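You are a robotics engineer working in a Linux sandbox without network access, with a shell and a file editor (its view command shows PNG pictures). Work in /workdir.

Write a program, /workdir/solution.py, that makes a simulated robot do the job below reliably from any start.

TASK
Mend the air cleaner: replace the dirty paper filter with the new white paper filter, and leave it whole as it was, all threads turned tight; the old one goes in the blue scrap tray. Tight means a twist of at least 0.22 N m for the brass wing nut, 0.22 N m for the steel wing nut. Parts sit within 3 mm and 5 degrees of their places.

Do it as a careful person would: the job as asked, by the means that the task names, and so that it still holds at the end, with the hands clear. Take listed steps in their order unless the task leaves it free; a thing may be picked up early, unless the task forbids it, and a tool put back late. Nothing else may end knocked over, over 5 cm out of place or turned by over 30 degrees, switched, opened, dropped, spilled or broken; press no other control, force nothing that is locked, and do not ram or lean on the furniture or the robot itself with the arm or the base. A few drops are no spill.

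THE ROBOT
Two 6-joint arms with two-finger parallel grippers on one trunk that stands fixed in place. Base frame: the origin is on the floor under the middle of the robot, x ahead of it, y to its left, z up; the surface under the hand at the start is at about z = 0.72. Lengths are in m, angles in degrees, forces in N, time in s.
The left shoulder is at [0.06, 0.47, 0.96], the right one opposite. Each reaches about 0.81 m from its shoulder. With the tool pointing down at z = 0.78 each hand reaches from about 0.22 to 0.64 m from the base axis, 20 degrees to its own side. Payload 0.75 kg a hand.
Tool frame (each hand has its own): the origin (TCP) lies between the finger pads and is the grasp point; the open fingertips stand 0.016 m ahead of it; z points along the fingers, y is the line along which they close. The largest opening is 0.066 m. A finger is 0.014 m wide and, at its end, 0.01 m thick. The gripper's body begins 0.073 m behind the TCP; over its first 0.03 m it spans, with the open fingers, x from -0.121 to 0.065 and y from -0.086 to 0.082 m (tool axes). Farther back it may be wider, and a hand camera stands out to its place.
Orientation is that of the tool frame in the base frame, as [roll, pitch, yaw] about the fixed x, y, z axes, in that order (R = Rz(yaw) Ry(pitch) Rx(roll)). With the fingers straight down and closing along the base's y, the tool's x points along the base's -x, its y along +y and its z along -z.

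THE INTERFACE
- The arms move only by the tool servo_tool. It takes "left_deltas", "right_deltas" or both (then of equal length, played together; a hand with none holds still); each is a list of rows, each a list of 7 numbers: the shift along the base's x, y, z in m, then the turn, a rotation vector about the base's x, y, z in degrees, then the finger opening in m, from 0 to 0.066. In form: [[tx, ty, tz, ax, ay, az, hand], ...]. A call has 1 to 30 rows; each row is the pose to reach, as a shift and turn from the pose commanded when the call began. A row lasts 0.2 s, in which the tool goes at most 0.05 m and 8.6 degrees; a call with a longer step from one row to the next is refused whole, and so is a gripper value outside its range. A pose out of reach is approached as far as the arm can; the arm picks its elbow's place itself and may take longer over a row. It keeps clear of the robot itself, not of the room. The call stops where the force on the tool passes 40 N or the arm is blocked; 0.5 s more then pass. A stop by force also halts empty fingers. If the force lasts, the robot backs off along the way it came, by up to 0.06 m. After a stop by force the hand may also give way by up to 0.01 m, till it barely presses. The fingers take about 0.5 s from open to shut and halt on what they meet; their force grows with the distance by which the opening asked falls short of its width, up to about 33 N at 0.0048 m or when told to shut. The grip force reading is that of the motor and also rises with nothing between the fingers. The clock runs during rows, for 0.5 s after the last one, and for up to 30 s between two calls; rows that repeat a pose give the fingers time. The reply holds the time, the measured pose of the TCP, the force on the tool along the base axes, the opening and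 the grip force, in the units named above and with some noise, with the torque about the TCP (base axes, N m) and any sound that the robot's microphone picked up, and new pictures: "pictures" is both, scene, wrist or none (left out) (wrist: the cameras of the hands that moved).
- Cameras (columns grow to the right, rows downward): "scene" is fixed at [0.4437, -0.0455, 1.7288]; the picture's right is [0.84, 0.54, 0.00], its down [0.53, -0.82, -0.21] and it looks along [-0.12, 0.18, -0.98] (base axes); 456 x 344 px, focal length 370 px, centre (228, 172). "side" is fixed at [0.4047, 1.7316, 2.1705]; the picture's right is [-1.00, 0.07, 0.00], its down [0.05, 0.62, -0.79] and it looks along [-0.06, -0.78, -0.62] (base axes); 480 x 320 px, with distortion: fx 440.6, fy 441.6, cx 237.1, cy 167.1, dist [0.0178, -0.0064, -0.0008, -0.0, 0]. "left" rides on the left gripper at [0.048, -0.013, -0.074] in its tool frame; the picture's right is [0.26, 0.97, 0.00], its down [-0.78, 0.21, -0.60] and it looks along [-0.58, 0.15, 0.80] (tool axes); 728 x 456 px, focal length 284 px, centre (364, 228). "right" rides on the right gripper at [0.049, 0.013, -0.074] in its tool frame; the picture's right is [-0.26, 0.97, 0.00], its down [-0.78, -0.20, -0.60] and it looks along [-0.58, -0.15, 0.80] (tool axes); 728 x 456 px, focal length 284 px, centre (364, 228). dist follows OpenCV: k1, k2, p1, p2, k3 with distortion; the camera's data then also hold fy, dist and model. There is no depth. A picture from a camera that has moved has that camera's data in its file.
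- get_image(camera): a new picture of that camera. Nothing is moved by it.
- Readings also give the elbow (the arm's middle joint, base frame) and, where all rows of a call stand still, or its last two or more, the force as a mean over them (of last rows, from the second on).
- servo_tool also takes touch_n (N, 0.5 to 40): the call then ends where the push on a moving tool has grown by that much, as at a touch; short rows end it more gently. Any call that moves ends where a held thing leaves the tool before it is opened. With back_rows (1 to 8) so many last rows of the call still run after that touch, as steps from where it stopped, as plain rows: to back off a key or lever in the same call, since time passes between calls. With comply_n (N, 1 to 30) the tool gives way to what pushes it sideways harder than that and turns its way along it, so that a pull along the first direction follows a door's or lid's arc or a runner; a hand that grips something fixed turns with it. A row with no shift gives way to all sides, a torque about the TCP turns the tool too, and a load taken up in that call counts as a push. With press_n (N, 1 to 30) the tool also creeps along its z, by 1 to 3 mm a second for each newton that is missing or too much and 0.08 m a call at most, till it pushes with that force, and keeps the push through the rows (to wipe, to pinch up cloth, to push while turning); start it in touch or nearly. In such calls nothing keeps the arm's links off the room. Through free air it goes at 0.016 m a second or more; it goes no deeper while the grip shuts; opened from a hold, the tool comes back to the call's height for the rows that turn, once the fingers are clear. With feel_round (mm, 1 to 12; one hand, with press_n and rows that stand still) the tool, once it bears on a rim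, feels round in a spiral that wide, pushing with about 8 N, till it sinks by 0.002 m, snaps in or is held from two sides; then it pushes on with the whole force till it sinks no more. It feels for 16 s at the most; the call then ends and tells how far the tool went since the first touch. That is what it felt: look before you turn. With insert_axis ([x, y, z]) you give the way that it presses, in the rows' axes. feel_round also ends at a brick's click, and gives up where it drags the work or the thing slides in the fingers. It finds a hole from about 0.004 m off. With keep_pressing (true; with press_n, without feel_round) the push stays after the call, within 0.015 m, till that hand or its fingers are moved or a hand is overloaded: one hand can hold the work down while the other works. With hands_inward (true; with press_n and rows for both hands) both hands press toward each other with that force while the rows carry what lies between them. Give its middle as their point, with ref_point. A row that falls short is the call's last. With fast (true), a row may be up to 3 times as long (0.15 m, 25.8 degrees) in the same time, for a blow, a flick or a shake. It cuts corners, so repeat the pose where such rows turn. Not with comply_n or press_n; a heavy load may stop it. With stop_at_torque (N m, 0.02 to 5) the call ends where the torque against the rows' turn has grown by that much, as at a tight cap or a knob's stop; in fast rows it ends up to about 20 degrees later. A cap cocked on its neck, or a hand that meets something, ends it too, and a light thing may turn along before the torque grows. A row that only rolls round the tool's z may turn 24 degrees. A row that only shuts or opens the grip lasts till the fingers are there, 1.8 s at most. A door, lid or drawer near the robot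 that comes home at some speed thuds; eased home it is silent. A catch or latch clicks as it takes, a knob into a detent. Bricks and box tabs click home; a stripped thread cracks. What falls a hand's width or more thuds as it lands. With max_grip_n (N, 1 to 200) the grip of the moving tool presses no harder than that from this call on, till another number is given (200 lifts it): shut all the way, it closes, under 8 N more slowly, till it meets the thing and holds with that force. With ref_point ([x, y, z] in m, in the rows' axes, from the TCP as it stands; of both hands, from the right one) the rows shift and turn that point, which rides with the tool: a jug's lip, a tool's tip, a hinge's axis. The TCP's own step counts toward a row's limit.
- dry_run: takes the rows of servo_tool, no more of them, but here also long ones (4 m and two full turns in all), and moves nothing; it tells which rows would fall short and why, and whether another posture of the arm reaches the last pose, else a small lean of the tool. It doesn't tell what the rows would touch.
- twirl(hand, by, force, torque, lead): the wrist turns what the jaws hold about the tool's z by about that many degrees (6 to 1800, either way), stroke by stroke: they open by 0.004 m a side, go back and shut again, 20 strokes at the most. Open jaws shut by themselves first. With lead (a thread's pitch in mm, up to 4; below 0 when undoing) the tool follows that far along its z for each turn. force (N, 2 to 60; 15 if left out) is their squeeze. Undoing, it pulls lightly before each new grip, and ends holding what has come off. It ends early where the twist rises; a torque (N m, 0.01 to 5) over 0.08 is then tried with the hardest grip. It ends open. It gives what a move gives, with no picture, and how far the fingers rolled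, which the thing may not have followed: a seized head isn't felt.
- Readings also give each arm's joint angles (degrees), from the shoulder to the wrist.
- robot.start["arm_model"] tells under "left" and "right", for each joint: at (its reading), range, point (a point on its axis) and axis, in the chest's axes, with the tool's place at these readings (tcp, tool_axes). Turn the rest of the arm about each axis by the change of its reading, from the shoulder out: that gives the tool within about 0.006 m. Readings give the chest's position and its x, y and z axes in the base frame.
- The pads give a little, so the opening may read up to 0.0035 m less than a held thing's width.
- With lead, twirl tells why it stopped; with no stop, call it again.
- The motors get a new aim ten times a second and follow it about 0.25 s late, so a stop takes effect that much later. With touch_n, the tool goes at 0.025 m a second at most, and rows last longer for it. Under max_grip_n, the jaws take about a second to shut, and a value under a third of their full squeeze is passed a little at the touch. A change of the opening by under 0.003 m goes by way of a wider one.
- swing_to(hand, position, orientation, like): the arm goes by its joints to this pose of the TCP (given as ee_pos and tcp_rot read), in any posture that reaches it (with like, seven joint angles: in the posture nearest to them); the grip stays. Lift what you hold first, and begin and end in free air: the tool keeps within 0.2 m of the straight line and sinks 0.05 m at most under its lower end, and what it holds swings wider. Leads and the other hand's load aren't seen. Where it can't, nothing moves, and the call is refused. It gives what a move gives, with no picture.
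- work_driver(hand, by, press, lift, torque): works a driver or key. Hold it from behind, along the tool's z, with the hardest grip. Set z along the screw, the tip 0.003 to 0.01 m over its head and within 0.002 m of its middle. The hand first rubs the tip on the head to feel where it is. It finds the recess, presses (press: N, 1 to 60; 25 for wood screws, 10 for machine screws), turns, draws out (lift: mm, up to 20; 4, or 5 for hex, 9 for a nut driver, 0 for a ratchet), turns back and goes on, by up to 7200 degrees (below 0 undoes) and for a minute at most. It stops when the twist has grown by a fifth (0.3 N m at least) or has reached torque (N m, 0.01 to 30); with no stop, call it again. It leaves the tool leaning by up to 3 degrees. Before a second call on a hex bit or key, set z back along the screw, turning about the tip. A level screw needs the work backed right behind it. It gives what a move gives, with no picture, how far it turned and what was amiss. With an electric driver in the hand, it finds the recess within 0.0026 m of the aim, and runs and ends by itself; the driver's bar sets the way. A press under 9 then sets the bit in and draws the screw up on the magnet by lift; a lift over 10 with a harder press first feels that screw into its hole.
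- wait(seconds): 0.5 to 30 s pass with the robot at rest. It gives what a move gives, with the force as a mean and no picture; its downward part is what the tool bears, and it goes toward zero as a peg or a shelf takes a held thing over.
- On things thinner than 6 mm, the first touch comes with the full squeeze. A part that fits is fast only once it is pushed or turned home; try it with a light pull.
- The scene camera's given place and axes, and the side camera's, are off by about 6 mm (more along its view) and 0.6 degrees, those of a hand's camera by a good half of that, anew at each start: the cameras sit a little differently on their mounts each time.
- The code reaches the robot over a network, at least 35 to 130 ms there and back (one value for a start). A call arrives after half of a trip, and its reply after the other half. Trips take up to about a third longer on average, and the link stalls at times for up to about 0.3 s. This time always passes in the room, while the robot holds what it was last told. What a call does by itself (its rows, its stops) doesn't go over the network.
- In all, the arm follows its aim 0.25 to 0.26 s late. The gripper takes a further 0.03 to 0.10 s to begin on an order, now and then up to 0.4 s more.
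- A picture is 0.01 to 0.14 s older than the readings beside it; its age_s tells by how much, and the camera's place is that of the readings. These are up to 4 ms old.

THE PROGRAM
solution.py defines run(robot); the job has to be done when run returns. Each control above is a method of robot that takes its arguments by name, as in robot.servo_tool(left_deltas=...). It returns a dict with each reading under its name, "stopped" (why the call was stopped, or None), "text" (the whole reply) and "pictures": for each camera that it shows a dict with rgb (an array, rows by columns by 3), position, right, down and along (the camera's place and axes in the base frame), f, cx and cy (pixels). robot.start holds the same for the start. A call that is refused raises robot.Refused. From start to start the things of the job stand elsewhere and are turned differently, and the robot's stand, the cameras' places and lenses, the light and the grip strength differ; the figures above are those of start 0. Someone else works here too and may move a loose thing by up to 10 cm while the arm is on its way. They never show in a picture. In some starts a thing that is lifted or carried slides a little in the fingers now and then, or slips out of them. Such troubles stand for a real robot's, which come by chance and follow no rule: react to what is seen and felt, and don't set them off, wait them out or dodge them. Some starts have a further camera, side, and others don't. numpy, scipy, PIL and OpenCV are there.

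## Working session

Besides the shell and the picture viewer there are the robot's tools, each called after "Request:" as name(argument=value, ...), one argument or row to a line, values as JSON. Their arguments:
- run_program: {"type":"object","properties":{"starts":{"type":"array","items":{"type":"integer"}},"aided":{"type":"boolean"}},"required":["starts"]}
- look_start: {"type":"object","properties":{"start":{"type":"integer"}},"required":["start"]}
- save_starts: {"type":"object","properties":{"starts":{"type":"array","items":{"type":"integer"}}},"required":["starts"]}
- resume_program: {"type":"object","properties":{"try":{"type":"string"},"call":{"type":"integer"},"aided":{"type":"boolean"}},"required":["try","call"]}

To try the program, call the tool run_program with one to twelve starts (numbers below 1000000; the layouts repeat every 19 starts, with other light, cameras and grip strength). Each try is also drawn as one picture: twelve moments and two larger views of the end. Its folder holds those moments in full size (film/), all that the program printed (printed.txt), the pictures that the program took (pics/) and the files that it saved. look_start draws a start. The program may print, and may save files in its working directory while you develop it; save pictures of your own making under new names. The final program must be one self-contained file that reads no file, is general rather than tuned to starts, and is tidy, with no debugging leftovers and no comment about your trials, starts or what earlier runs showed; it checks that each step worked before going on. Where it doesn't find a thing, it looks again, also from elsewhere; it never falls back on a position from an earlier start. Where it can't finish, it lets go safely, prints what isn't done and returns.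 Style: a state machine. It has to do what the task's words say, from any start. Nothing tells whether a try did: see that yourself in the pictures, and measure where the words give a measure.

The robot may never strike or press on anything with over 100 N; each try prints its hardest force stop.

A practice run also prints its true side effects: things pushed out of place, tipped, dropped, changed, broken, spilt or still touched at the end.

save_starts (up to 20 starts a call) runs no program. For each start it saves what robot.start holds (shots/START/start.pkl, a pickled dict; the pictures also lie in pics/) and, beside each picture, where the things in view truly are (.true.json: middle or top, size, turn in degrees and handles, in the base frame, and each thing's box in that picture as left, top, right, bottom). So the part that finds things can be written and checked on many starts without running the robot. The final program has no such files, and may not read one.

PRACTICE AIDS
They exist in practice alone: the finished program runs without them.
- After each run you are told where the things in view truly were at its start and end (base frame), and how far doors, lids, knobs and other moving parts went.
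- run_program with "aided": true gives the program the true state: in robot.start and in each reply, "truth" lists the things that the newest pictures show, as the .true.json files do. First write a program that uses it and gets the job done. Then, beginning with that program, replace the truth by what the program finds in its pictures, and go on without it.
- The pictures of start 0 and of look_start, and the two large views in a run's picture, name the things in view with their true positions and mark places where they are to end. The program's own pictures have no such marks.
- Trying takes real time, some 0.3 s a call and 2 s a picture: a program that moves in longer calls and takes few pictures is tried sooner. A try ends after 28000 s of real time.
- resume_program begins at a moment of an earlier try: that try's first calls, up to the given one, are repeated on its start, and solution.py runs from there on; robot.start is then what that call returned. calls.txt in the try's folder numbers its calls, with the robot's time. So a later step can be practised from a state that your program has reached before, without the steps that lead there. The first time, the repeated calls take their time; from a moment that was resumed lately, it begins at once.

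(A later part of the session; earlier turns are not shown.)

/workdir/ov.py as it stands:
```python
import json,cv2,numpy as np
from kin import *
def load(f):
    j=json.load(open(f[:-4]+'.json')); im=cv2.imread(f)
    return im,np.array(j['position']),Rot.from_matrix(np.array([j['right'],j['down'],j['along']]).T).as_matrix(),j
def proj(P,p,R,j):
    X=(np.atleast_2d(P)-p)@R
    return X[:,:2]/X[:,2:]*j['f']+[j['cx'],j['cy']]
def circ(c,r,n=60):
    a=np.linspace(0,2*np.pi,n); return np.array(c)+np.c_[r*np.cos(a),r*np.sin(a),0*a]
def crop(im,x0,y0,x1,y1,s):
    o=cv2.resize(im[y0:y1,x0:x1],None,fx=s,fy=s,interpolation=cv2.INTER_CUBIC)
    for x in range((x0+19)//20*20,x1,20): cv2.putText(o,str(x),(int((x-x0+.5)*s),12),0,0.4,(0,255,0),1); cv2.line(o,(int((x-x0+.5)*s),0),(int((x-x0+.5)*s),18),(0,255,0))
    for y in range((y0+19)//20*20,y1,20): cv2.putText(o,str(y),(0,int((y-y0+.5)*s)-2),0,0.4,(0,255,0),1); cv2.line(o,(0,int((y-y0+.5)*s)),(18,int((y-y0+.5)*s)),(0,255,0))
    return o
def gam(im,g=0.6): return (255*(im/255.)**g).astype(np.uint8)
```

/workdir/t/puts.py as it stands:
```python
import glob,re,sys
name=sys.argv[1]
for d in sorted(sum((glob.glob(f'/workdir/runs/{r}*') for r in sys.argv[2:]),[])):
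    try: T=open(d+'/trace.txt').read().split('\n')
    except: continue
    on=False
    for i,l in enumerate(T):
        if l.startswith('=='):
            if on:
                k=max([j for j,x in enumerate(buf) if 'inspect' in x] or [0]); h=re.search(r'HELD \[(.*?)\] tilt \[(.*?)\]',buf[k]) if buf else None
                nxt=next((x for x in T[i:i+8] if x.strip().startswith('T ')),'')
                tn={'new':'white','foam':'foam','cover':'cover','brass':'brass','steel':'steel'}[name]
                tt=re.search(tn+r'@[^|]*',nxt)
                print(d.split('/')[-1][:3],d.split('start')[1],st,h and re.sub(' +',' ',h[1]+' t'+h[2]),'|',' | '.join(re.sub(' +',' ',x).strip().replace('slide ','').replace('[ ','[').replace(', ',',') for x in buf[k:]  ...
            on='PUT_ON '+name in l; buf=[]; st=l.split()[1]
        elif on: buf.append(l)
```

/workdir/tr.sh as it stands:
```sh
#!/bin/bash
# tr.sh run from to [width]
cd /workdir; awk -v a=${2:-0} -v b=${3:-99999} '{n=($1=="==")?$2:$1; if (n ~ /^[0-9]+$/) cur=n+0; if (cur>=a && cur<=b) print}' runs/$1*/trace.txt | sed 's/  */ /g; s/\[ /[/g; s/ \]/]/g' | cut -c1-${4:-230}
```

```bash
cd /workdir; cat vv.py | head -40; ./tr.sh 040_start87 585 602 330;  ./tr.sh 040_start87 748 930 200 | grep -v '^ T'
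```

```text
# vv.py run calls(comma) cols box scale : overlay of recorded fits
exec(open('/workdir/off.py').read())
import json
from mont import mont
from ov import gam
def picfile(run,n,off=0):
    d=glob.glob(f'/workdir/runs/{run}*')[0]; L=pickle.load(open(d+'/log.pkl','rb'))
    off=min(int(f.split('ck_')[1].split('_')[0]) for f in glob.glob(d+'/ck_*'))
    k=sum(1 for e in L[:n-off] if e[0]=='get_image')
    fs=[f for f in sorted(glob.glob(d+'/pics/*.png')) if not os.path.basename(f).startswith('000')]
    return fs[k-1]
def loadpic(f):
    j=json.load(open(f[:-4]+'.json')); j['rgb']=cv2.imread(f)[:,:,::-1].copy(); return j
def recs(run): return pickle.load(open(glob.glob(f'/workdir/runs/{run}*')[0]+'/views.pkl','rb'))
def getview(run,n,off=0):
    r=[r for r in recs(run) if r[0]==n][-1]; v=View(loadpic(picfile(run,n,off))); v.tool=Pose(r[2],r[3]); v.camera=v.tool@Pose(r[4],r[5]); v.blind=finger_mask(v,v.tool,r[6]); v.width=r[6]
    return v,[(eval(a),Pose(b,c)) for a,b,c in r[7]]
def draw(view,items,box=None,sc=2,g=0.6,dots=True):
    im=gam(view.rgb[:,:,::-1],g).copy()
    x0,y0,x1,y1=box or (0,0,im.shape[1],im.shape[0])
    im=cv2.resize(im[y0:y1,x0:x1],None,fx=sc,fy=sc,interpolation=cv2.INTER_CUBIC)
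    for i,((t,pose),col) in enumerate(zip(items,[(0,0,255),(0,255,0),(255,0,255),(255,255,0),(0,128,255)]*3)):
        v=view
        for k,(t2,p2) in enumerate(items):
            if k!=i: v=v.behind(t2.shape,p2)
        P,_=trace(v,t.shape,pose); U=view.project(P)
        for u in U[view.clear(U)]:
            if dots: cv2.circle(im,(int((u[0]-x0+.5)*sc*16-8),int((u[1]-y0+.5)*sc*16-8)),16,col,-1,cv2.LINE_AA,4)
    return im
if __name__=='__main__':
    run=sys.argv[1]; ns=list(map(int,sys.argv[2].split(','))); cols=int(sys.argv[3])
    box=list(map(int,sys.argv[4].split(','))) if len(sys.argv)>4 and sys.argv[4]!='-' else None; sc=float(sys.argv[5]) if len(sys.argv)>5 else 1
    off=int(sys.argv[6]) if len(sys.argv)>6 else 0
    cv2.imwrite('/workdir/tmp/a.png',mont([draw(*getview(run,n,off),box,sc) for n in ns],cols,[str(n) for n in ns]))
 585 inspect None site [361. 47.9 712.3] y-92.0 sag [-3.3 -1.4 0.] new f[-0.1 -0.4 68.] brass[-0. -0.5 126.8] foam [0.2 1.6 67.4] HELD [-0.6 -3.7 204.5] tilt [0.3 0.2] hold [-32.1 2. 102.3] H0.95/1 0.0 0.0 0.0 0.0 0.0 0.0 0.22 0.0 0.25
 T steel [444 203] z0 t0 y-53.0 | cover@[0 -2] z202 t0 | foam@[0 0] z70 t0 | dirty [348 -149] z4 t0 | white@[0 0] z66 t0 | base [0.356, 0.049] y-90.0
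 592 slide True off [0.5 -0.6 1.] F [2.0, -2.1, 4.2] h 156.0
 593 inspect None site [361. 47.9 712.3] y-92.0 sag [-3.3 -1.4 0.] new f[-0.1 -0.4 68.] brass[-0. -0.5 126.8] foam [0.2 1.6 67.4] HELD [0.7 0.7 155.9] tilt [-0.1 -0.1] hold [-32.1 1.8 102.4] H0.95/1 0.0 0.0 0.0 0.0 0.0 0.0 0.0 0.0 0.0
 T steel [444 203] z0 t0 y-53.0 | cover@[5 -4] z153 t0 | dirty [348 -149] z4 t0 | white@[0 0] z66 t0 | base [0.356, 0.049] y-90.0
 598 slide True off [1.5 -0.4 1.2] F [1.2, -2.3, 4.5] h 126.2
 599 inspect ok site [361.8 48.2 712.4] y-88.2 sag [-3.8 -1.2 0.] new f[-0.1 -0.4 68.] brass[-0. -0.5 126.8] foam [0.2 1.6 67.4] HELD [1.1 0. 126.] tilt [-0.2 0.4] hold [-32.1 1.9 102.4] H0.92/1 0.0 0.0 0.0 0.0 0.83 0.83 0.83 n0.0! b0.0! f0.0!
 T steel [444 203] z0 t0 y-53.0 | brass@[0 0] z126 t0 y-98.0 | cover@[6 -4] z123 t0 | dirty [348 -149] z4 t0 | white@[0 0] z66 t0 | base [0.356, 0.049] y-90.0
 602 slide True off [1.2 -0.5 2.] F [0.7, -2.3, 3.6] h 106.0
 748 slide False off [-2.3 -0.1 12.9] F [-16.7, 20.8, 14.0] h 91.0
PUT_ON: the cover meets something on the cleaner
== 748 RECOVER cover sim 1358 real 2668
 765 slide True off [1.7 -0.1 1.6] F [0.8, -0.2, -7.0] h 194.6
== 765 SET_DOWN cover sim 1375 real 2709
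 767 hold [-52.8 0.8 93.1] ax [30.4 -0.5] w 0.0375 H0.83/24 T cover [504 92] z58 t8 | base [0.356, 0.049] y-90.0
 771 slide True off [0.6 0.2 -0.1] F [1.0, -0.4, 3.7] h 18.1
 781 slide False off [3.1 -1.9 13.6] F [1.8, -0.4, 11.3] h -0.0
 783 grip (0.066,) w 0.0657 f 0.1
 785 bench (array([508.7, 81.9, 713.7]), 0) 0.75 0.26 T cover [513 86] z0 t0 | base [0.356, 0.049] y-90.0
== 785 CHOOSE cover sim 1406 real 2773
 plan left lean 20 take 100 None leave 114 [0.505 0.085 0.72]
== 785 SURVEY cover sim 1406 real 2773
 790 inspect ok site [364.3 49.2 719.9] y-93.6 sag [-1.2 0.6 0.] new f[0.5 0.1 66.1] brass[0.1 0. 125.5] foam [-1.9 0.3 68.] 0.89 0.94 0.94 n0.9 b0.86 f0.95
 795 inspect ok site [355.5 51. 718.2] y-92.1 sag [-3.4 -1.4 0.] new f[-0.1 0.4 65.9] brass[-0.7 -0.4 127.1] foam [-1.3 -0.1 69.6] 0.92 0.98 0.98 n0.9 b0.92 f1.0
 799 loose left at [509.2 75.7 720.] (array([514.9, 85.3, 719.5]), array([-0.01, -0. , 1.])) 0.9
 799 search cover (array([514.9, 85.3, 719.5]), array([-0.01, -0. , 1.]), 0) T cover [513 86] z0 t0 | base [0.356, 0.049] y-90.0
== 799 CHOOSE cover sim 1434 real 2816
 plan left lean 20 take 115 [0.5149 0.0853 0.7225] leave 100 None
== 799 PICK_UP cover sim 1434 real 2817
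 802 bench (array([511.8, 86.6, 715.6]), 0) 0.86 T cover [513 86] z0 t0 | base [0.356, 0.049] y-90.0
 804 bench (array([511.1, 86.1, 715.1]), 0) 0.83 T cover [513 86] z0 t0 | base [0.356, 0.049] y-90.0
 806 bench (array([510.8, 85.7, 715.3]), 0) 0.83 T cover [513 86] z0 t0 | base [0.356, 0.049] y-90.0
 806 trim 0 rounds left [0.3 0.9 0.5]
 808 slide True off [0.5 -0.4 -0.6] F [2.7, -2.1, 4.5]
 811 trim 3 rounds left [1.1 0.1 0.]
 812 grip (0, 200.0) w 0.0377 f 29.2
 815 hold [-33.4 0.6 101.2] ax [19.6 -0.4] w 0.0377 H0.84/24 T cover [512 86] z27 t0 | base [0.356, 0.049] y-90.0
== 815 PUT_ON cover sim 1454 real 2864
 817 inspect ok site [359.7 46.8 713.1] y-92.2 sag [-3.4 -1.6 0.] new f[0. 0.1 66.9] brass[-0.2 0.5 124.3] foam [-1.4 0.7 66.9] HELD [22.5 -114. 214.] tilt [-0.7 0.2] hold [-33.2 0.7 101.1] H0.95/1 0.
 819 inspect None site [359.7 46.8 713.1] y-92.2 sag [-3.4 -1.6 0.] new f[0. 0.1 66.9] brass[-0.2 0.5 124.3] foam [-1.4 0.7 66.9] HELD [0.1 -2.9 202.8] tilt [0.2 0.] hold [-33.4 0.7 101.1] H0.97/1 0.0
 826 slide True off [1.8 0.4 1.] F [0.3, -2.5, 3.7] h 156.0
 827 inspect None site [359.7 46.8 713.1] y-92.2 sag [-3.4 -1.6 0.] new f[0. 0.1 66.9] brass[-0.2 0.5 124.3] foam [-1.4 0.7 66.9] HELD [-0.6 1.9 155.9] tilt [0.1 -0.1] hold [-33.3 0.6 101.2] H0.95/1 0
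 832 slide True off [1.7 0.2 0.3] F [0.8, -1.7, 3.8] h 125.3
 833 inspect ok site [360.6 47. 713.3] y-87.9 sag [-4. -1.3 0.] new f[0. 0.1 66.9] brass[-0.2 0.5 124.3] foam [-1.4 0.7 66.9] HELD [0.2 -0.3 125.1] tilt [-0.1 0.6] hold [-33.3 0.6 101.2] H0.93/1 0.0 0
 835 slide False off [2.5 -0.9 11.1] F [1.2, -2.8, 11.6] h 115.1
PUT_ON: the cover meets something on the cleaner
== 835 RECOVER cover sim 1490 real 2927
 847 slide True off [0.5 2.7 -0.7] F [0.1, -0.3, -7.9] h 192.3
== 847 PUT_ON cover sim 1502 real 2951
 849 inspect ok site [359.5 47.3 714.3] y-92.3 sag [-3.5 -1.6 0.] new f[-0. 0.5 66.] brass[-0.1 0.7 123.7] foam [-1.2 1.7 64.8] HELD [23.9 -104.1 203.7] tilt [1. 0.] hold [-35.2 0.9 100.4] H0.91/1 1.0
 851 inspect None site [359.5 47.3 714.3] y-92.3 sag [-3.5 -1.6 0.] new f[-0. 0.5 66.] brass[-0.1 0.7 123.7] foam [-1.2 1.7 64.8] HELD [-0.6 0.3 204.6] tilt [-0.1 -0.] hold [-35.3 0.9 100.5] H0.93/1 0
 857 slide True off [0. -0.6 1.] F [0.2, -1.2, 4.2] h 156.0
 858 inspect None site [359.5 47.3 714.3] y-92.3 sag [-3.5 -1.6 0.] new f[-0. 0.5 66.] brass[-0.1 0.7 123.7] foam [-1.2 1.7 64.8] HELD [0.4 -0.1 155.9] tilt [0.1 0.] hold [-35.3 0.8 100.5] H0.89/1 0.0
 863 slide True off [1.5 0.2 2.2] F [1.8, -0.7, 4.9] h 127.2
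 864 inspect None site [359.5 47.3 714.3] y-92.3 sag [-3.5 -1.6 0.] new f[-0. 0.5 66.] brass[-0.1 0.7 123.7] foam [-1.2 1.7 64.8] HELD [-0.1 1.5 127.2] tilt [-0.1 -0.] hold [-35.2 0.8 100.5] H0.85/1 0
 867 slide False off [2.2 -0.7 9.8] F [0.2, -0.5, 9.0] h 113.8
PUT_ON: the cover meets something on the cleaner
== 867 RECOVER cover sim 1524 real 3004
 879 slide True off [-2.1 0.5 -0.3] F [0.6, 0.0, -7.2] h 192.6
== 879 SET_DOWN cover sim 1537 real 3030
 881 hold [-36.2 0.8 100.2] ax [21.3 -0.5] w 0.0377 H0.87/1 T cover [329 221] z60 t1 | base [0.356, 0.049] y-90.0
 885 slide True off [1.8 0.6 1.2] F [2.4, -1.3, 4.2] h 19.0
 891 slide False off [1.1 -2.2 17.3] F [1.6, 0.2, 8.8] h 3.1
 893 grip (0.066,) w 0.0658 f 0.1
 895 bench (array([324.3, 216. , 716.3]), 0) 0.83 T cover [328 218] z0 t0 | base [0.356, 0.049] y-90.0
== 895 CHOOSE cover sim 1555 real 3063
 plan left lean 20 take 115 [0.5149 0.0853 0.7225] leave 112 [0.325 0.22 0.72]
== 895 SURVEY cover sim 1555 real 3063
 900 inspect ok site [364.4 48.9 719.9] y-93.5 sag [-1. 0.6 0.] new f[0.5 0.2 66.] brass[0. 0. 125.5] foam [-1.9 0.4 67.8] 0.91 0.96 0.96 n0.91 b0.84 f0.95
 905 inspect ok site [355.5 51.1 718.1] y-92.1 sag [-3.4 -1.5 0.] new f[-0.4 0.2 66.6] brass[-0.7 -0.4 127.2] foam [-1.3 -0.1 69.8] 0.94 0.96 0.96 n0.92 b0.89 f0.97
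 909 loose left at [438.7 28.5 720.] (array([344.9, 38. , 752.7]), array([0.09, -0.83, 0.54])) 0.47 0.37 0.3 0.58 0.56 0.52 0.53 0.47 0.45 0.51 0.4
 911 loose left at [331.1 225.3 720.] (array([331.5, 217.8, 720.9]), array([-0.01, 0.01, 1.])) 0.91
 911 search cover (array([331.5, 217.8, 720.9]), array([-0.01, 0.01, 1.]), 0) T cover [328 218] z0 t0 | base [0.356, 0.049] y-90.0
== 911 CHOOSE cover sim 1594 real 3124
 plan left lean 20 take 112 [0.3315 0.2178 0.7239] leave 100 None
== 911 PICK_UP cover sim 1594 real 3125
 914 bench (array([326.8, 218.3, 717.2]), 0) 0.88 T cover [328 218] z0 t0 | base [0.356, 0.049] y-90.0
 916 bench (array([324.8, 216.3, 716.9]), 0) 0.91 T cover [328 218] z0 t0 | base [0.356, 0.049] y-90.0
 918 bench (array([324.5, 216.2, 716.6]), 0) 0.91 T cover [328 218] z0 t0 | base [0.356, 0.049] y-90.0
 918 trim 0 rounds left [0.2 0.6 0.9]
 921 slide True off [-0.8 -0.1 1.] F [0.7, -1.5, 5.4]
 923 trim 2 rounds left [0.2 0.1 0.1]
 924 grip (0, 200.0) w 0.0376 f 28.8
 927 hold [-34. 2.8 101.8] ax [19.3 -1.7] w 0.0376 H0.94/1 T cover [326 218] z30 t0 | base [0.356, 0.049] y-90.0
== 927 PUT_ON cover sim 1615 real 3157
 929 inspect ok site [360.1 47.3 713.5] y-92.1 sag [-3.3 -1.5 0.] new f[-0.1 0.4 66.4] brass[-0.3 0.5 124.5] foam [-1.3 0.5 67.9] HELD [16.2 -111.8 209.8] tilt [0.2 0.2] hold [-33.9 2.9 101.7] H0.93/1
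```

```bash
cd /workdir; cat src/b_view.py
```

```text
# ---------------------------------------------------------------- pictures

SKIN = 0.0002
NO_SHIFT = np.zeros((1, 3))


class View:
    """A picture with its camera's pose. `blind` marks the pixels covered by the robot's own fingers,
    and `screen` is whatever else is known to stand in the way."""

    def __init__(self, picture):
        self.rgb = np.ascontiguousarray(picture["rgb"][:, :, :3]).astype(np.uint8)
        axes = np.array([picture["right"], picture["down"], picture["along"]], float).T
        self.camera = Pose(picture["position"], Rotation.from_matrix(axes).as_matrix())
        self.focal = np.array([picture["f"], picture.get("fy", picture["f"])], float)
        self.centre = np.array([picture["cx"], picture["cy"]], float) - 0.5
        self.soft = cv2.GaussianBlur(self.rgb.astype(np.float32), (0, 0), 0.7)
        self.blind = np.zeros(self.rgb.shape[:2], np.uint8)
        self.screen = Shape()
        self._slopes = {}

    def behind(self, shape, pose):
        view = copy.copy(self)
        view.screen = self.screen + shape.placed(pose)
        return view

    def project(self, points):
        local = (points - self.camera.pos) @ self.camera.rot
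        return local[..., :2] / np.maximum(local[..., 2:], 1e-3) * self.focal + self.centre

    def clear(self, pixels, margin=3):
        rows, cols = self.blind.shape
        x, y = np.round(pixels[..., 0]).astype(int), np.round(pixels[..., 1]).astype(int)
        inside = (x >= margin) & (x < cols - margin) & (y >= margin) & (y < rows - margin)
        return inside & (self.blind[np.clip(y, 0, rows - 1), np.clip(x, 0, cols - 1)] == 0)

    def sample(self, pixels, image=None):
        """Values at a two-dimensional array of pixels."""
        return cv2.remap(self.soft if image is None else image, pixels.astype(np.float32), None, cv2.INTER_LINEAR,
                         borderMode=cv2.BORDER_REPLICATE)

    def shows(self, points, colour):
        """Which of a two-dimensional array of points lie on pixels of a colour."""
        return colour(*np.moveaxis(self.sample(self.project(points)), -1, 0))

    def share(self, points, shifts, colour):
        """For each shift of some points, the share of those in view that have a colour."""
        def of_batch(batch):
            moved = points + batch[:, None]
            hidden = self.screen.hides(moved.reshape(-1, 3), self.camera.pos).reshape(len(batch), -1)
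            seen = self.clear(self.project(moved), 0) & ~hidden
            return (self.shows(moved, colour) & seen).sum(1) / np.maximum(seen.sum(1), 3)
        return in_batches(of_batch, shifts, 4000)

    def edge_field(self, blur):
        """Edge directions as doubled-angle vectors, of length near 1 at any clear edge."""
        if blur not in self._slopes:
            tone = cv2.GaussianBlur(np.log(self.soft + 30), (0, 0), 0.6)
            gx, gy = (cv2.Sobel(tone, cv2.CV_32F, *d, scale=1 / 8) for d in ((1, 0), (0, 1)))
            field = np.dstack([(gx * gx - gy * gy).mean(2), 2 * (gx * gy).mean(2)])
            size = np.linalg.norm(field, axis=2, keepdims=True)
            field = field / (size + 0.06 ** 2) * (self.blind == 0)[:, :, None]
            self._slopes[blur] = cv2.GaussianBlur(field.astype(np.float32), (0, 0), blur)
        return self._slopes[blur]


class Tube:
    """An upright cylinder, with a bore if one is given. `shows` names the edges that stand out."""

    def __init__(self, radius, low, high, bore=0.0, shows="top foot sides bore"):
        self.radius, self.low, self.high, self.bore, self.shows = radius, low, high, bore, shows.split()

    def edges(self, eye):
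        """Points on the edges as seen from the eye, and the edges' directions."""
        rings = {"top": (self.radius, self.high), "foot": (self.radius, self.low),
                 "bore": (self.bore, self.high), "depth": (self.bore, self.low)}
        edges = [circle(*rings[name]) for name in self.shows if name in rings and rings[name][0] > 0]
        distance = np.hypot(*eye[:2])
        if "sides" in self.shows and distance > 1.1 * self.radius:
            for side in (-1, 1):
                angle = np.arctan2(eye[1], eye[0]) + side * np.arccos(self.radius / distance)
                foot = self.radius * np.array([np.cos(angle), np.sin(angle), 0])
                edges.append(line(foot + UP * self.low, foot + UP * self.high))
        return edges

    def hides(self, points, eye):
        ray = eye - points
        rise = np.where(np.abs(ray[:, 2]) < 1e-9, 1e-9, ray[:, 2])
        ends = np.sort(np.clip((np.array([[self.low + SKIN], [self.high - SKIN]]) - points[:, 2]) / rise, 0, 1), axis=0)
        nearest = -(points[:, :2] * ray[:, :2]).sum(1) / np.maximum((ray[:, :2] ** 2).sum(1), 1e-12)
        shares = np.vstack([ends, np.clip(nearest, *ends)])
        gaps = np.linalg.norm(points[:, :2] + shares[:, :, None] * ray[:, :2], axis=2)
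        margin = np.where(shares * np.linalg.norm(ray, axis=1) > 0.012, 0.0008, -SKIN)
        in_bore = np.all(gaps[:2] < self.bore - margin[:2], axis=0) & (self.bore > 0)
        return (ends[1] > ends[0]) & (gaps[2] < self.radius + margin[2]) & ~in_bore


class Dome:
    """A rounded shoulder, given as rings of (radius, height). Only its outline stands out."""

    def __init__(self, *rings):
        self.radii, self.heights = np.array(rings).T

    def edges(self, eye):
        out, along = circle(1.0, 0)
        beyond, over = (out @ eye)[:, None] - self.radii[:-1], eye[2] - self.heights
        bands = beyond * np.diff(self.heights) > over[:-1] * np.diff(self.radii)
        facing = np.pad(bands, ((0, 0), (1, 1)), constant_values=(over[0] < 0, over[-1] > 0))
        at, ring = np.nonzero(np.diff(facing))
        return [(out[at] * self.radii[ring, None] + UP * self.heights[ring, None], along[at])]

    def hides(self, points, eye):
        return np.any([Tube(radius - 2 * SKIN, self.heights[0], height).hides(points, eye)
                       for radius, height in zip(self.radii[1:], self.heights[1:])], axis=0)


class Slab:
    """A convex polygon, its corners in counter-clockwise order, drawn out between two heights."""

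    def __init__(self, corners, low, high):
        corners = np.asarray(corners, float)
        self.bottom, self.top = (np.column_stack([corners, np.full(len(corners), z)]) for z in (low, high))
        self.normals = np.vstack([unit(np.cross(np.roll(self.top, -1, 0) - self.top, UP)), UP, -UP])
        self.offsets = np.r_[(self.normals[:-2] * self.top).sum(1), high, -low]

    def edges(self, eye):
        """Points on the slab's outline as seen from the eye, and the outline's directions."""
        *sides, top, bottom = self.normals @ eye > self.offsets
        edges = []
        for i, side in enumerate(sides):
            for face, corners in ((top, self.top), (bottom, self.bottom)):
                if face != side:
                    edges.append(line(corners[i], corners[(i + 1) % len(sides)]))
            if side != sides[i - 1]:
                edges.append(line(self.bottom[i], self.top[i]))
        return edges

    def hides(self, points, eye):
        outside = points @ self.normals.T - self.offsets + SKIN
        leaving = (eye - points) @ self.normals.T
        shares = -outside / np.where(np.abs(leaving) < 1e-12, 1e-12, leaving)
        return np.where(leaving < 0, shares, 0).max(1).clip(0) < np.where(leaving >= 0, shares, 1).min(1)


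def line(a, b, count=None):
    count = count or int(np.clip(np.linalg.norm(b - a) / 0.0017, 2, 14))
    return a + (b - a) * ((np.arange(count) + 0.5) / count)[:, None], np.tile(unit(b - a), (count, 1))


def circle(radius, z, count=None):
    count = count or (16 if radius < 0.0055 else 32 if radius < 0.015 else 64)
    angles = np.linspace(0, 2 * np.pi, count, endpoint=False)
    out = np.column_stack([np.cos(angles), np.sin(angles), 0 * angles])
    return out * radius + UP * z, np.cross(UP, out)


class Shape:
    """Named solids, each with its pose, that may hide each other."""

    def __init__(self, *pieces):
        self.pieces = [(name, solid, pose[0] if pose else Pose()) for name, solid, *pose in pieces]

    def __add__(self, other):
        return Shape(*self.pieces, *other.pieces)

    def placed(self, pose):
        return Shape(*[(name, solid, pose @ own) for name, solid, own in self.pieces])

    @property
    def names(self):
        return [name for name, _, _ in self.pieces]

    def edges(self, eye, names=None):
        edges = [(pose.at(points), along @ pose.rot.T)
                 for name, solid, pose in self.pieces if names is None or name in names
                 for points, along in solid.edges(pose.inverse().at(eye))]
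        return [np.concatenate(column) for column in zip(*edges)]

    def hides(self, points, eye):
        hidden = np.zeros(len(points), bool)
        for _, solid, pose in self.pieces:
            hidden |= solid.hides(pose.inverse().at(points), pose.inverse().at(eye))
        return hidden


def trace(view, shape, pose, parts=None):
    """A shape's visible edge points in the base frame, and their directions."""
    eye = pose.inverse().at(view.camera.pos)
    points, along = shape.edges(eye, parts)
    keep = ~shape.hides(points, eye) & ~view.screen.hides(pose.at(points), view.camera.pos)
    return pose.at(points[keep]), along[keep] @ pose.rot.T


def picture_normals(view, points, along):
    pixels = view.project(points)
    tangent = unit(view.project(points + along * 1e-4) - pixels)
    return pixels, tangent[..., ::-1] * [1, -1]


def nearest_edges(view, pixels, normals, reach):
    """For each pixel, the distance along its normal to the best edge, and that edge's clearness."""
    t = np.arange(-reach - 1, reach + 1.01, 0.5)
    line = pixels[:, None] + t[None, :, None] * normals[:, None]
    side = (normals[:, ::-1] * [1, -1])[:, None]
    profile = sum(view.sample(line + side * s) for s in (-1.2, 0, 1.2)) / 3
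    slope = np.linalg.norm(profile[:, 2:] - profile[:, :-2], axis=2)
    before, here, after = slope[:, :-2], slope[:, 1:-1], slope[:, 2:]
    strength = here / (profile[:, 2:-2].mean(2) + 30)
    score = ((here >= before) & (here > after) & view.clear(line[:, 2:-2], 1)) * strength / (strength + 0.1)
    k = np.argmax(score * np.exp(-0.5 * (t[2:-2] / (0.8 * reach)) ** 2), axis=1)
    pick = np.arange(len(k)), k
    bend = np.minimum(before[pick] - 2 * here[pick] + after[pick], -1e-6)
    offset = t[2:-2][k] + 0.5 * np.clip(0.5 * (before[pick] - after[pick]) / bend, -1, 1)
    return offset, np.clip(score[pick] * 3 - 0.25, 0, 1)


def fit(view, shape, pose, pivot, shift_sd, turn_sd, reaches=(5, 3, 2, 2), parts=None, prior=None):
    """Moves a shape onto the picture's edges. The spreads (m, degrees; one value or one for each of
    the shape's own axes) say how far it may stray from the prior pose. Returns the pose and its
    support: the share of its points that lie on an edge."""
    prior = prior or pose
    spread = np.r_[np.broadcast_to(shift_sd, 3), np.radians(np.broadcast_to(turn_sd, 3))] + 1e-7
    support = 0.0
    for reach in reaches:
        points, along = trace(view, shape, pose, parts)
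        pixels, normals = picture_normals(view, points, along)
        seen = view.clear(pixels)
        if seen.sum() < 6:
            return pose, 0.0
        points, pixels, normals = points[seen], pixels[seen], normals[seen]
        offset, clearness = nearest_edges(view, pixels, normals, reach)
        arm = points - pose.at(pivot)
        motions = list(prior.rot.T) + [np.cross(axis, arm) for axis in prior.rot.T]
        slopes = np.column_stack([((view.project(points + m * 1e-5) - pixels) * normals).sum(1) * 1e5
                                  for m in motions])
        strayed = np.r_[(pose.at(pivot) - prior.at(pivot)) @ prior.rot,
                        turn_vector(pose.rot @ prior.rot.T) @ prior.rot]
        step = np.zeros(6)
        for width in np.geomspace(reach, max(0.6, reach / 4), 5):
            weight = clearness / (1 + ((offset - slopes @ step) / width) ** 2) ** 2
            step = np.linalg.solve((slopes.T * weight) @ slopes + np.diag(spread ** -2.0),
                                   (slopes.T * weight) @ offset - strayed / spread ** 2)
        pose = pose.turned(turn(prior.rot @ step[3:]), pose.at(pivot)).shifted(prior.rot @ step[:3])
        support = float(np.mean((np.abs(offset - slopes @ step) < 1.0) & (clearness > 0.2)))
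    return pose, support


def best_of(fits, enough=0.88):
    """The best of a series of (pose, support), which is broken off at one that is good enough."""
    best = None, 0.0
    for pose, support in fits:
        if support > best[1]:
            best = pose, support
        if support > enough:
            break
    return best


def found(fits, least=0.6, enough=0.8):
    """The pose of the best of some fits, or None if it has less than the least support."""
    pose, support = best_of(fits, enough)
    return pose if support > least else None


def agreement(view, points, along, blur):
    """How well sets of edge points (sets, points, 3) lie along the picture's edges, one score a set."""
    pixels, normals = picture_normals(view, points, along)
    doubled = np.stack([normals[..., 0] ** 2 - normals[..., 1] ** 2, 2 * normals[..., 0] * normals[..., 1]], -1)
    return ((view.sample(pixels, view.edge_field(blur)) * doubled).sum(-1) * view.clear(pixels, 0)).mean(1)


def grid(*axes):
    return np.stack(np.meshgrid(*axes, indexing="ij"), -1).reshape(-1, len(axes))


def span(half, step):
    count = int(np.ceil(half / step))
    return np.arange(-count, count + 1) * step


def best_shifts(view, shape, pose, shifts, parts=None, blur=1.5):
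    """The shape at each of the shifts, best first, with its score."""
    points, along = trace(view, shape, pose, parts)
    if len(points) == 0:
        return shifts, np.zeros(len(shifts))
    scores = in_batches(lambda batch: agreement(view, points + batch[:, None], along, blur), shifts, 300)
    order = np.argsort(-scores)
    return shifts[order], scores[order]


def likely_poses(view, shape, pose, shifts, apart, parts=None, count=3):
    """The few shifts of a pose in which a shape lies best on the picture's edges, some way apart."""
    ranked = best_shifts(view, shape, pose, shifts, parts)[0]
    for _ in range(count):
        if len(ranked):
            yield pose.shifted(ranked[0])
            ranked = ranked[np.linalg.norm(ranked - ranked[0], axis=1) > apart]


def sight_shifts(view, point, across, depth, depth_step=0.004):
    """A grid of shifts across and along the line of sight to a point, about two pixels apart."""
    sight = point - view.camera.pos
    step = 2.0 * np.linalg.norm(sight) / view.focal[0]
    axes = tilt_onto(view.camera.axis, sight) @ view.camera.rot
    return grid(span(across, step), span(across, step), span(depth, depth_step)) @ axes.T


def best_turn(view, shape, pose, pivot, degrees, parts, blur=1.5):
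    """The pose, turned about the pivot by up to so many degrees, in which the parts fit best."""
    points, along = trace(view, shape, pose, parts)
    if len(points) == 0:
        return pose
    centre = pose.at(pivot)
    vectors = np.radians(grid(span(degrees, 0.7), span(degrees, 0.7), span(degrees, 1.5))) @ pose.rot.T
    turns = Rotation.from_rotvec(vectors).as_matrix().transpose(0, 2, 1)
    scores = in_batches(lambda batch: agreement(view, (points - centre) @ batch + centre, along @ batch, blur), turns, 300)
    return pose.turned(turns[np.argmax(scores)].T, centre)
```

```bash
cd /workdir; python3 vv.py 040_start87 585,599,603,694,716,858 3 - 0.8; python3 t/puts.py cover 040_start89 040_start90 040_start79 040_start83 040_start94 040_start84 040_start92 040_start87 2>&1 | cut -c1-260
```

```text
040 79 548 -0.3 -0.3 74.8 t-0.1 0.2 | 582 dip F [-3.1,4.4,5.1] h 65.5 at [0. 0.1 65.5] | 584 False off [1. -0.7 6.2] F [-1.6,5.3,13.5] h 65.3 => CHECK cover@[ 0 -1] z66 t0 
040 83 605 -0.9 0.2 74.7 t-0.2 -0.2 | 648 dip F [-5.4,5.1,2.0] h 65.3 at [-1.4 -1.4 65.3] | 650 False off [0.2 0.2 6.1] F [-2.6,0.4,10.3] h 65.1 => CHECK cover@[1 0] z66 t0 
040 84 537 -0.7 -0.2 74.1 t-0.2 -0.1 | 591 dip F [-6.4,7.4,2.8] h 66.0 at [-1.7 -0.8 66. ] | 593 False off [0.9 -0.8 6.9] F [-1.5,3.7,13.3] h 66.0 => CHECK cover@[ 0 -1] z66 t0 
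040 87 581 -0.7 0.6 71.7 t-0.1 -0.1 | 637 dip F [-4.3,4.4,5.7] h 67.9 at [-1.4 -0.6 67.9] | 639 False off [0.6 -1.3 8. ] F [-6.4,10.0,10.0] h 67.1 => CHECK cover@[0 2] z66 t3 
040 87 692  -0.8 -1.5 100.3 t 0.1 -0.2 | 746 dip F [0.2,0.2,9.1] h 92.5 at [-1.7 -3.5 177.5] | 748 False off [-2.3 -0.1 12.9] F [-16.7,20.8,14.0] h 91.0 => RECOVER None
040 87 815  0.2 -0.3 125.1 t-0.1 0.6 | 835 False off [2.5 -0.9 11.1] F [1.2,-2.8,11.6] h 115.1 => RECOVER None
040 87 847  -0.1 1.5 127.2 t-0.1 -0.  | 867 False off [2.2 -0.7 9.8] F [0.2,-0.5,9.0] h 113.8 => RECOVER None
040 87 927  0.1 0.3 74.2 t0.4 0.2 | 966 dip F [-2.5,4.2,5.8] h 65.8 at [-0.7 -0.2 65.8] | 968 False off [0.5 -0.9 6.3] F [2.1,0.2,16.9] h 65.3 => CHECK cover@[-1  1] z66 t0 
040 89 729  1.9 0.2 72.2 t-0.7 -0.1 | 767 dip F [-6.2,6.9,4.6] h 69.0 at [0.2 -1.1 69. ] | 768 False off [0.5 -0.5 9.6] F [0.5,3.0,9.8] h 68.7 => CHECK cover@[ 0 -1] z66 t0 
040 90 564 -0.5 -1.2 74. t0.2 0.7 | 617 dip F [-3.8,-5.4,4.1] h 64.8 at [0. -0.1 64.8] | 618 True off [1.3 0.5 5.2] F [12.2,14.2,-6.1] h 64.3 => CHECK cover@[0 1] z67 t3 
040 90 666  1.3 -0.4 70. t-0.1 -0.1 | 710 dip F [-2.5,-3.1,3.5] h 67.1 at [1.3 -0. 67.1] | 711 False off [1.3 -0.8 6.8] F [0.4,0.8,9.4] h 65.8 => CHECK cover@[0 0] z66 t0 
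040 92 626 -0.4 -0.5 73. t-0.2 0.2 | 669 dip F [-5.4,5.4,7.4] h 65.3 at [-0. 1.1 65.3] | 671 False off [1.6 -1.1 6.5] F [-6.6,11.7,11.8] h 65.5 => CHECK cover@[ 0 -1] z66 t0 
040 94 610  1.2 0.5 73.8 t-0.1 0.1 | 651 dip F [-4.7,-4.8,6.5] h 66.8 at [-0.4 -0.1 66.8] | 653 False off [0.7 1. 7.1] F [1.1,3.1,12.8] h 66.1 => CHECK cover@[1 0] z66 t0 
```

View /workdir/tmp/a.png

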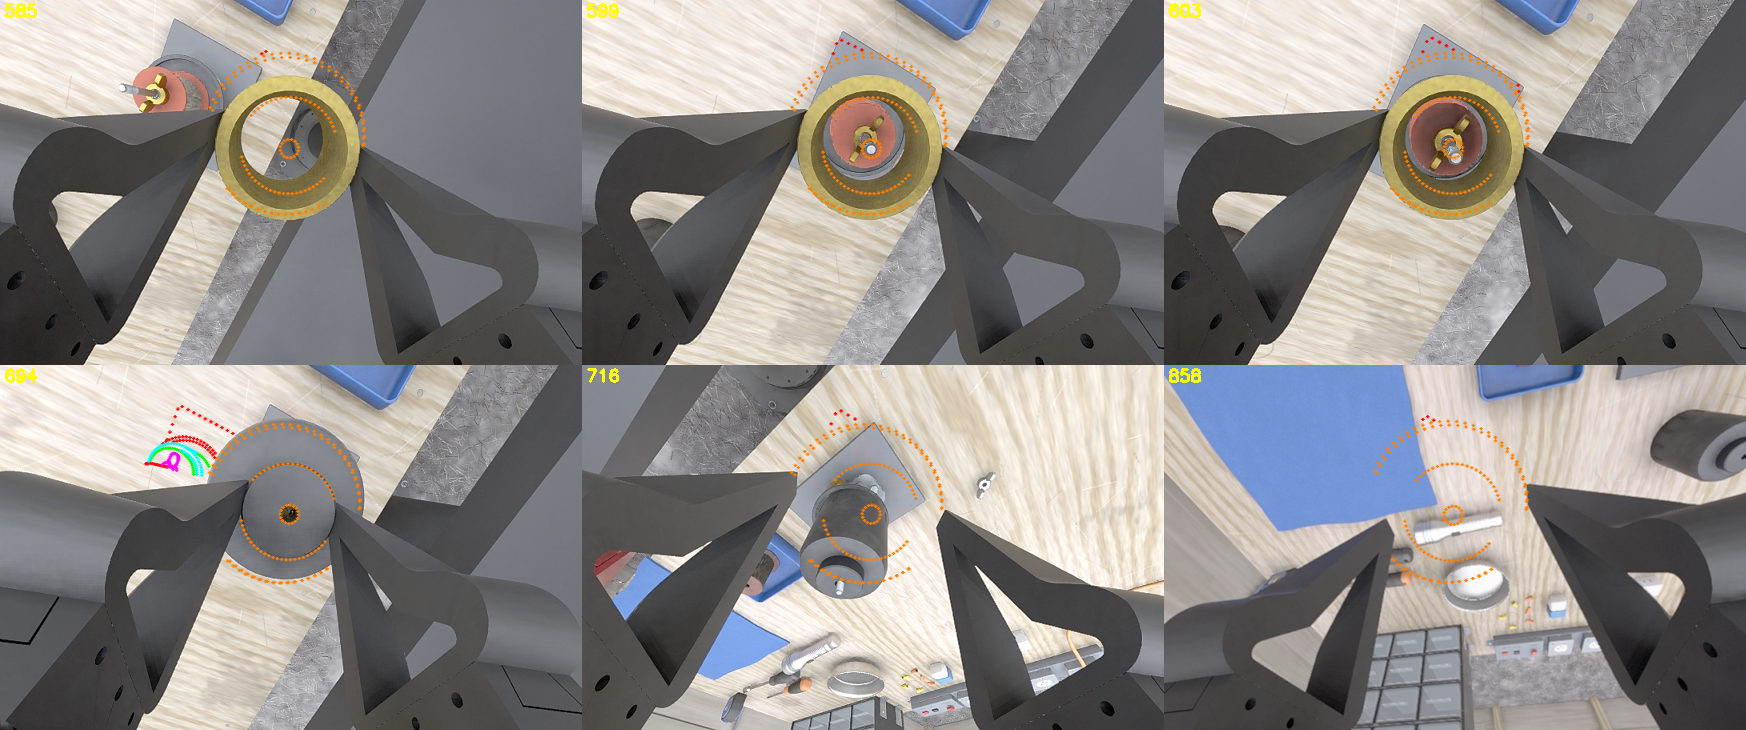

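```bash
cd /workdir; ls runs/040_start87/pics | wc -l; ls runs/040_start87/pics | head -8; ls runs/040_start87/pics | tail -4; grep -c get_image runs/040_start87/calls.txt; ls runs/040_start87/pics/*.png | sed 's/.*\///; s/_.*//' | tr '\n' ' ' | cut -c1-900; df -h . | tail -1; du -sh runs
```

```text
322
000_left.json
000_left.png
000_right.json
000_right.png
000_scene.json
000_scene.png
000_side.json
000_side.png
991_left.json
991_left.png
993_left.json
993_left.png
157
000 000 000 000 003 006 009 013 016 018 021 023 026 090 095 097 1001 1007 1012 1015 1019 1021 1037 1039 1041 1043 1057 1059 1062 1121 113 116 119 121 130 151 154 170 172 174 176 183 185 205 210 227 230 233 235 290 301 303 319 324 326 328 343 364 366 380 381 387 389 391 401 403 405 414 419 421 428 430 451 453 455 457 463 466 469 546 550 552 554 568 572 574 582 586 588 601 611 613 621 624 626 628 636 639 641 649 655 659 661 673 680 683 702 708 710 714 716 718 720 731 750 752 754 762 769 773 775 780 786 792 802 805 828 846 849 851 853 856 858 860 863 865 867 876 878 880 888 895 911 913 920 926 943 957 960 962 964 967 969 971 973 976 978 980 989 991 993 
/dev/vda        252G  7.3G   74G   9% /
5.7G	runs
```

```bash
cd /workdir; cat src/i_plan.py; cat devh.py | head -70
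```

```text
# ---------------------------------------------------------------- choosing a hand and its postures

STEEP = 46  # the greatest lean in which a part is taken to the cleaner or the tray


@dataclass
class Stop:
    """A place at which a hand takes or leaves a part: a spot on the bench, or the cleaner. The hand comes
    from above, or along its fingers if it is `slanting`."""
    heading: float
    spot: np.ndarray = None
    slanting: bool = False


@dataclass
class Plan:
    """How one hand carries a part from one stop to another. The lean is that against the part's axis."""
    hand: Hand
    lean: float
    take: Stop
    leave: Stop


class Planner:
    """Finds hands, leans, headings and spots that are within reach and clear of everything."""

    def __init__(self, hands, cleaner, bench):
        self.hands, self.cleaner, self.bench = hands, cleaner, bench

    def at_cleaner(self, part):
        """The hands and leans in which a part can be held from its seat to above the stud, best first,
        each with its stop."""
        if part.pitch:
            postures, stretch = [(-lean, 0) for lean in (0, 2, 4, 6, 8, 10)], 0.595
        else:
            leans = (20, 46) if part is COVER else (20, 28, 35, 40)  # in between, the cover hides all of the cleaner
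            postures = [(lean, 180 + twist) for lean in leans for twist in (-25, 25, -45, 45, -65, 65)]
            postures, stretch = postures + [(0, twist) for twist in (0, -30, 30, -60, 60, -90, 90)], STRETCH
        foot, stops = self.cleaner.pose.pos, {}
        places = [Pose(foot + UP * z) for z in (part.seat, STUD_TOP + (0.004 if part.pitch else 0.012))]
        if crooked := part in self.cleaner.parts and self.cleaner.parts[part].tilted:
            places.append(self.cleaner.place_of(part))
        for lean, twist in postures:
            for hand in sorted(self.hands, key=lambda hand: np.linalg.norm(foot - hand.chain.shoulder)):
                heading = hand.chain.azimuth(foot) + twist
                tools = [grasp_pose(place.at(UP * part.pad), heading, lean, axis=place.axis) for place in places]
                if all(hand.chain.reaches(tool, stretch) and (part.pitch or self.bench.admits(hand, tool, part))
                       for tool in tools):
                    stops.setdefault((hand, lean), Stop(heading, slanting=crooked))
        return stops

    def suits(self, hand, tool, part, slanting, margin):
        """Whether a hand can come down to a pose on the bench, touching nothing and with its wrist well bent."""
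        chain, way = hand.chain, -tool.axis if slanting else UP
        near = [tool.shifted(way * gap) for gap in (-0.01, 0.06)]
        posts = self.cleaner.posts if slanting else [(self.cleaner.pose.pos, BASE.radius, 0, STUD_TOP)]
        if not (all(chain.reaches(pose, 0.6 - margin) for pose in near) and
                all(self.bench.admits(hand, tool.shifted(way * gap), part, posts, margin) for gap in (0, 0.04))):
            return False
        angles = np.array([chain.inverse(pose) for pose in near + [hand.raised(near[1], z) for z in (0.92, 1.02)]])
        return angles[:, WRIST].min() > 15 and np.abs(angles[:, [FOREARM, ROLL]]).max() < 166

    def at_bench(self, hand, lean, part, spots, margin=0.012):
        """The first of some spots at which a hand can stand a part up."""
        near = np.linalg.norm((spots - hand.chain.shoulder)[:, :2], axis=1) < 0.58 + abs(lean) / 300
        for spot in spots[near][:120]:
            for heading in self.headings(hand, lean, spot):
                if self.suits(hand, grasp_pose(spot + UP * part.pad, heading, lean), part, False, margin):
                    return Stop(heading, spot)
        return None

    @staticmethod
    def headings(hand, lean, spot):
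        """Headings all round, the handiest first."""
        return hand.chain.azimuth(spot) + (155 if lean > 0 else 0) + np.array(sorted(np.arange(-180, 180, 15), key=abs))

    def at_loose(self, hand, lean, part, margin, slanting):
        """The stop at which a hand can take a loose part: with the fingers closing nearly level, and across
        a nut's wings."""
        pose = self.bench.standing[part]
        axis, spot = pose.axis if pose.tilted else UP, np.array([*pose.pos[:2], max(pose.pos[2] + 0.003, BENCH_Z)])
        headings = self.headings(hand, lean, spot)
        if not part.is_round:
            ends = sorted((pose.yaw, pose.yaw + 180), key=lambda end: abs(wrap(end - headings[0])))
            headings = [end + twist for twist in sorted(span(48 if slanting else 16, 8), key=abs) for end in ends]
        tools = {heading: grasp_pose(spot + axis * part.pad, heading, lean, axis=axis) for heading in headings}
        for heading in sorted(tools, key=lambda heading: round(abs(tools[heading].rot[2, 1]), 1)):
            if abs(tools[heading].rot[2, 1]) < 0.5 and self.suits(hand, tools[heading], part, slanting, margin):
                return Stop(heading, spot, slanting)
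        return None

    def takes(self, part):
        """The hands and leans in which a part can be taken from where it is, best first, each with its stop."""
        if part in self.cleaner.parts:
            return self.at_cleaner(part)
        usual = [*self.at_cleaner(part), *((hand, lean) for lean in (20, 0, 30, -20, -35) for hand in self.hands)]
        steep = [(hand, lean) for lean in (35, 25, -45, 40, -52, 50, -60, 60, -70, 70, -77) for hand in self.hands]
        stops = {}
        for slanting in (True,) if self.bench.standing[part].tilted else (False, True):
            for margin in (0.02, 0.008):
                for posture in usual + steep * slanting:
                    if posture not in stops and (stop := self.at_loose(*posture, part, margin, slanting)):
                        stops[posture] = stop
            if stops:
                break
        return stops

    def to_cleaner(self, part):
        leaves = self.at_cleaner(part)
        return next((Plan(*posture, take, leaves[posture]) for posture, take in self.takes(part).items()
                     if posture in leaves), None)

    def to_bench(self, part, spots, steepest=STEEP):
        takes = self.takes(part)
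        return next((Plan(hand, lean, take, leave) for margin in (0.024, 0.012) for (hand, lean), take in takes.items()
                     if abs(lean) <= steepest and (leave := self.at_bench(hand, lean, part, spots, margin))), None)

    def to_takers(self, part, spots, takers):
        """A way to one of the spots at which one of some hands, each with its lean, can take a part on."""
        good = [any(self.at_bench(*posture, part, spot[None], 0.02) for posture in takers) for spot in spots[:100]]
        return self.to_bench(part, spots[:100][good], 90)


# ======== development harness
import pickle, time, os
np.set_printoptions(precision=4,suppress=True,linewidth=200,legacy='1.25')
LOG=[]; CALL0=[0]
_call=Link.call
def _logged(self,name,**k):
    try: o=_call(self,name,**k)
    except Trouble:
        LOG.append((name,k,None)); raise
    LOG.append((name,k,{a:b for a,b in o.items() if a!='pictures'})); return o
Link.call=_logged
def ncall(): return CALL0[0]+len(LOG)
def extra(o): return ' | '.join(l for l in o['text'].split('\n') if not l.startswith(('left_','right_','time_s','chest','left joints','right joints')))
def show(a,tag=''):
    print(ncall(),tag,a.read('ee_pos'),a.read('tcp_rot'),'F',a.read('contact_force'),'M',a.read('moment'),'w',a.read('width'),a.read('gripper_force'),'j7',a.read('joint angles')[6],extra(a.link.readings))
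def perr(P,G): return np.round((P.pos-G.pos)*1000,1),np.round(np.degrees(turn_vector(P.rot@G.rot.T)),1)
def savelog(): pickle.dump(LOG,open('log.pkl','wb'))
Link.__getstate__=lambda s:{'readings':{k:v for k,v in s.readings.items() if k!='pictures'}}
_G=globals()
def _named(o):
    for n,v in _G.items():
        if v is o and not n.startswith('_'): return n
class _P(pickle.Pickler):
    def persistent_id(s,o):
        if isinstance(o,Enum): return 'State.'+o.name
        if isinstance(o,Thing) or (callable(o) and getattr(o,'__module__','')==_G['__name__'] and hasattr(o,'__name__')): return _named(o)
class _U(pickle.Unpickler):
    def persistent_load(s,n): return eval(n,_G)
def ckpt(name,obj):
    with open(f'ck_{name}.pkl','wb') as f: _P(f).dump((ncall(),obj))
def restore(robot,run,name):
    import glob
    n,obj=_U(open(glob.glob(f'/workdir/runs/{run}*/ck_{name}.pkl')[0],'rb')).load(); CALL0[0]=n
    L=obj['L'] if isinstance(obj,dict) else obj.link
    if hasattr(obj,'tray'): obj.bench.tray=obj.tray
    L.robot=robot; return obj
def truth(L,name):
    for t in L.readings.get('truth',[]):
        if name in t['name']: return t
def ptruth(L,*names):
    for n in names:
        t=truth(L,n)
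        if t: print('     truth',t['name'],t.get('centre'),'yaw',t.get('yaw'),'tilt',t.get('tilt'),t.get('size'),t.get('foot_top_z'))
```

```bash
cd /workdir; sed -i "s|fs=\[f for f in sorted(glob.glob(d+'/pics/\*.png'))|fs=[f for f in sorted(glob.glob(d+'/pics/*.png'),key=lambda f:int(os.path.basename(f).split('_')[0]))|" vv.py; python3 vv.py 040_start87 585,599,603,694,716,858 3 - 0.8; for r in 040_start79 040_start83 040_start84 040_start92 040_start94 040_start89 040_start90 040_start87 039_start57 039_start58 039_start63 039_start66 039_start71 039_start72 039_start74; do echo $r; awk '/^== /{on=($3=="PUT_ON" && $4=="cover")} /plan/{p=$0} on&&/^==/{print p} on&&/inspect/{printf "%s ", $3} END{print ""}' runs/$r/trace.txt; done
```

```text
040_start79
   plan left lean 20 take 124 [0.5511 0.1736 0.7262]  leave 98 None
ok ok ok ok ok ok ok ok 
040_start83
   plan left lean 20 take 139 [0.5062 0.3403 0.7223]  leave 100 None
ok None ok ok ok ok ok ok 
040_start84
   plan left lean 20 take 137 [0.5062 0.3229 0.726 ]  leave 99 None
ok ok ok ok ok ok ok ok ok ok ok 
040_start92
   plan left lean 20 take 134 [0.5674 0.2767 0.7262]  leave 100 None
ok ok ok ok ok ok ok ok 
040_start94
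   plan right lean 20 take 170 [ 0.5072 -0.3503  0.7218]  leave -155 None
ok None None ok ok ok ok ok 
040_start89
   plan left lean 46 take 114 [0.5652 0.024  0.7302]  leave 100 None
ok ok ok ok ok ok ok ok 
040_start90
   plan right lean 46 take -174 [ 0.7487 -0.2727  0.724 ]  leave -158 None
ok None None None None None ok ok ok    plan right lean 20 take -158 None  leave -158 None
ok None ok ok ok ok ok ok ok 
040_start87
   plan left lean 20 take 136 [0.5222 0.3075 0.72  ]  leave 100 None
ok None None ok ok None ok ok ok    plan left lean 20 take 100 None  leave 100 None
ok None None None None None None None None None None    plan left lean 20 take 115 [0.5149 0.0853 0.7225]  leave 100 None
ok None None ok    plan left lean 20 take 115 [0.5149 0.0853 0.7225]  leave 100 None
ok None None None    plan left lean 20 take 112 [0.3315 0.2178 0.7239]  leave 100 None
ok None None None ok ok ok ok 
039_start57
   plan left lean 20 take 119 [0.5503 0.1131 0.7216]  leave 104 None
ok ok ok ok ok ok 
039_start58
   plan left lean 20 take 130 [0.4532 0.2863 0.7244]  leave 98 None
ok ok ok ok ok ok 
039_start63
   plan right lean 20 take -179 [ 0.6002 -0.2093  0.7245]  leave -154 None
ok None ok ok ok ok    plan right lean 20 take -155 None  leave -155 None
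ok ok ok ok ok ok 
039_start66
   plan left lean 20 take 133 [0.5358 0.2796 0.7215]  leave 112 None
ok None None None ok ok    plan left lean 20 take 133 [0.5358 0.2796 0.7215]  leave 112 None
ok None None None ok ok 
039_start71
   plan right lean 20 take 172 [ 0.5967 -0.3048  0.7233]  leave -158 None
ok None ok ok ok ok 
039_start72
   plan left lean 20 take 140 [0.6121 0.3254 0.7204]  leave 111 None
ok None None ok ok ok ok 
039_start74
   plan right lean 20 take -123 [ 0.5677 -0.0941  0.7252]  leave -152 None
ok None None ok ok ok 
```

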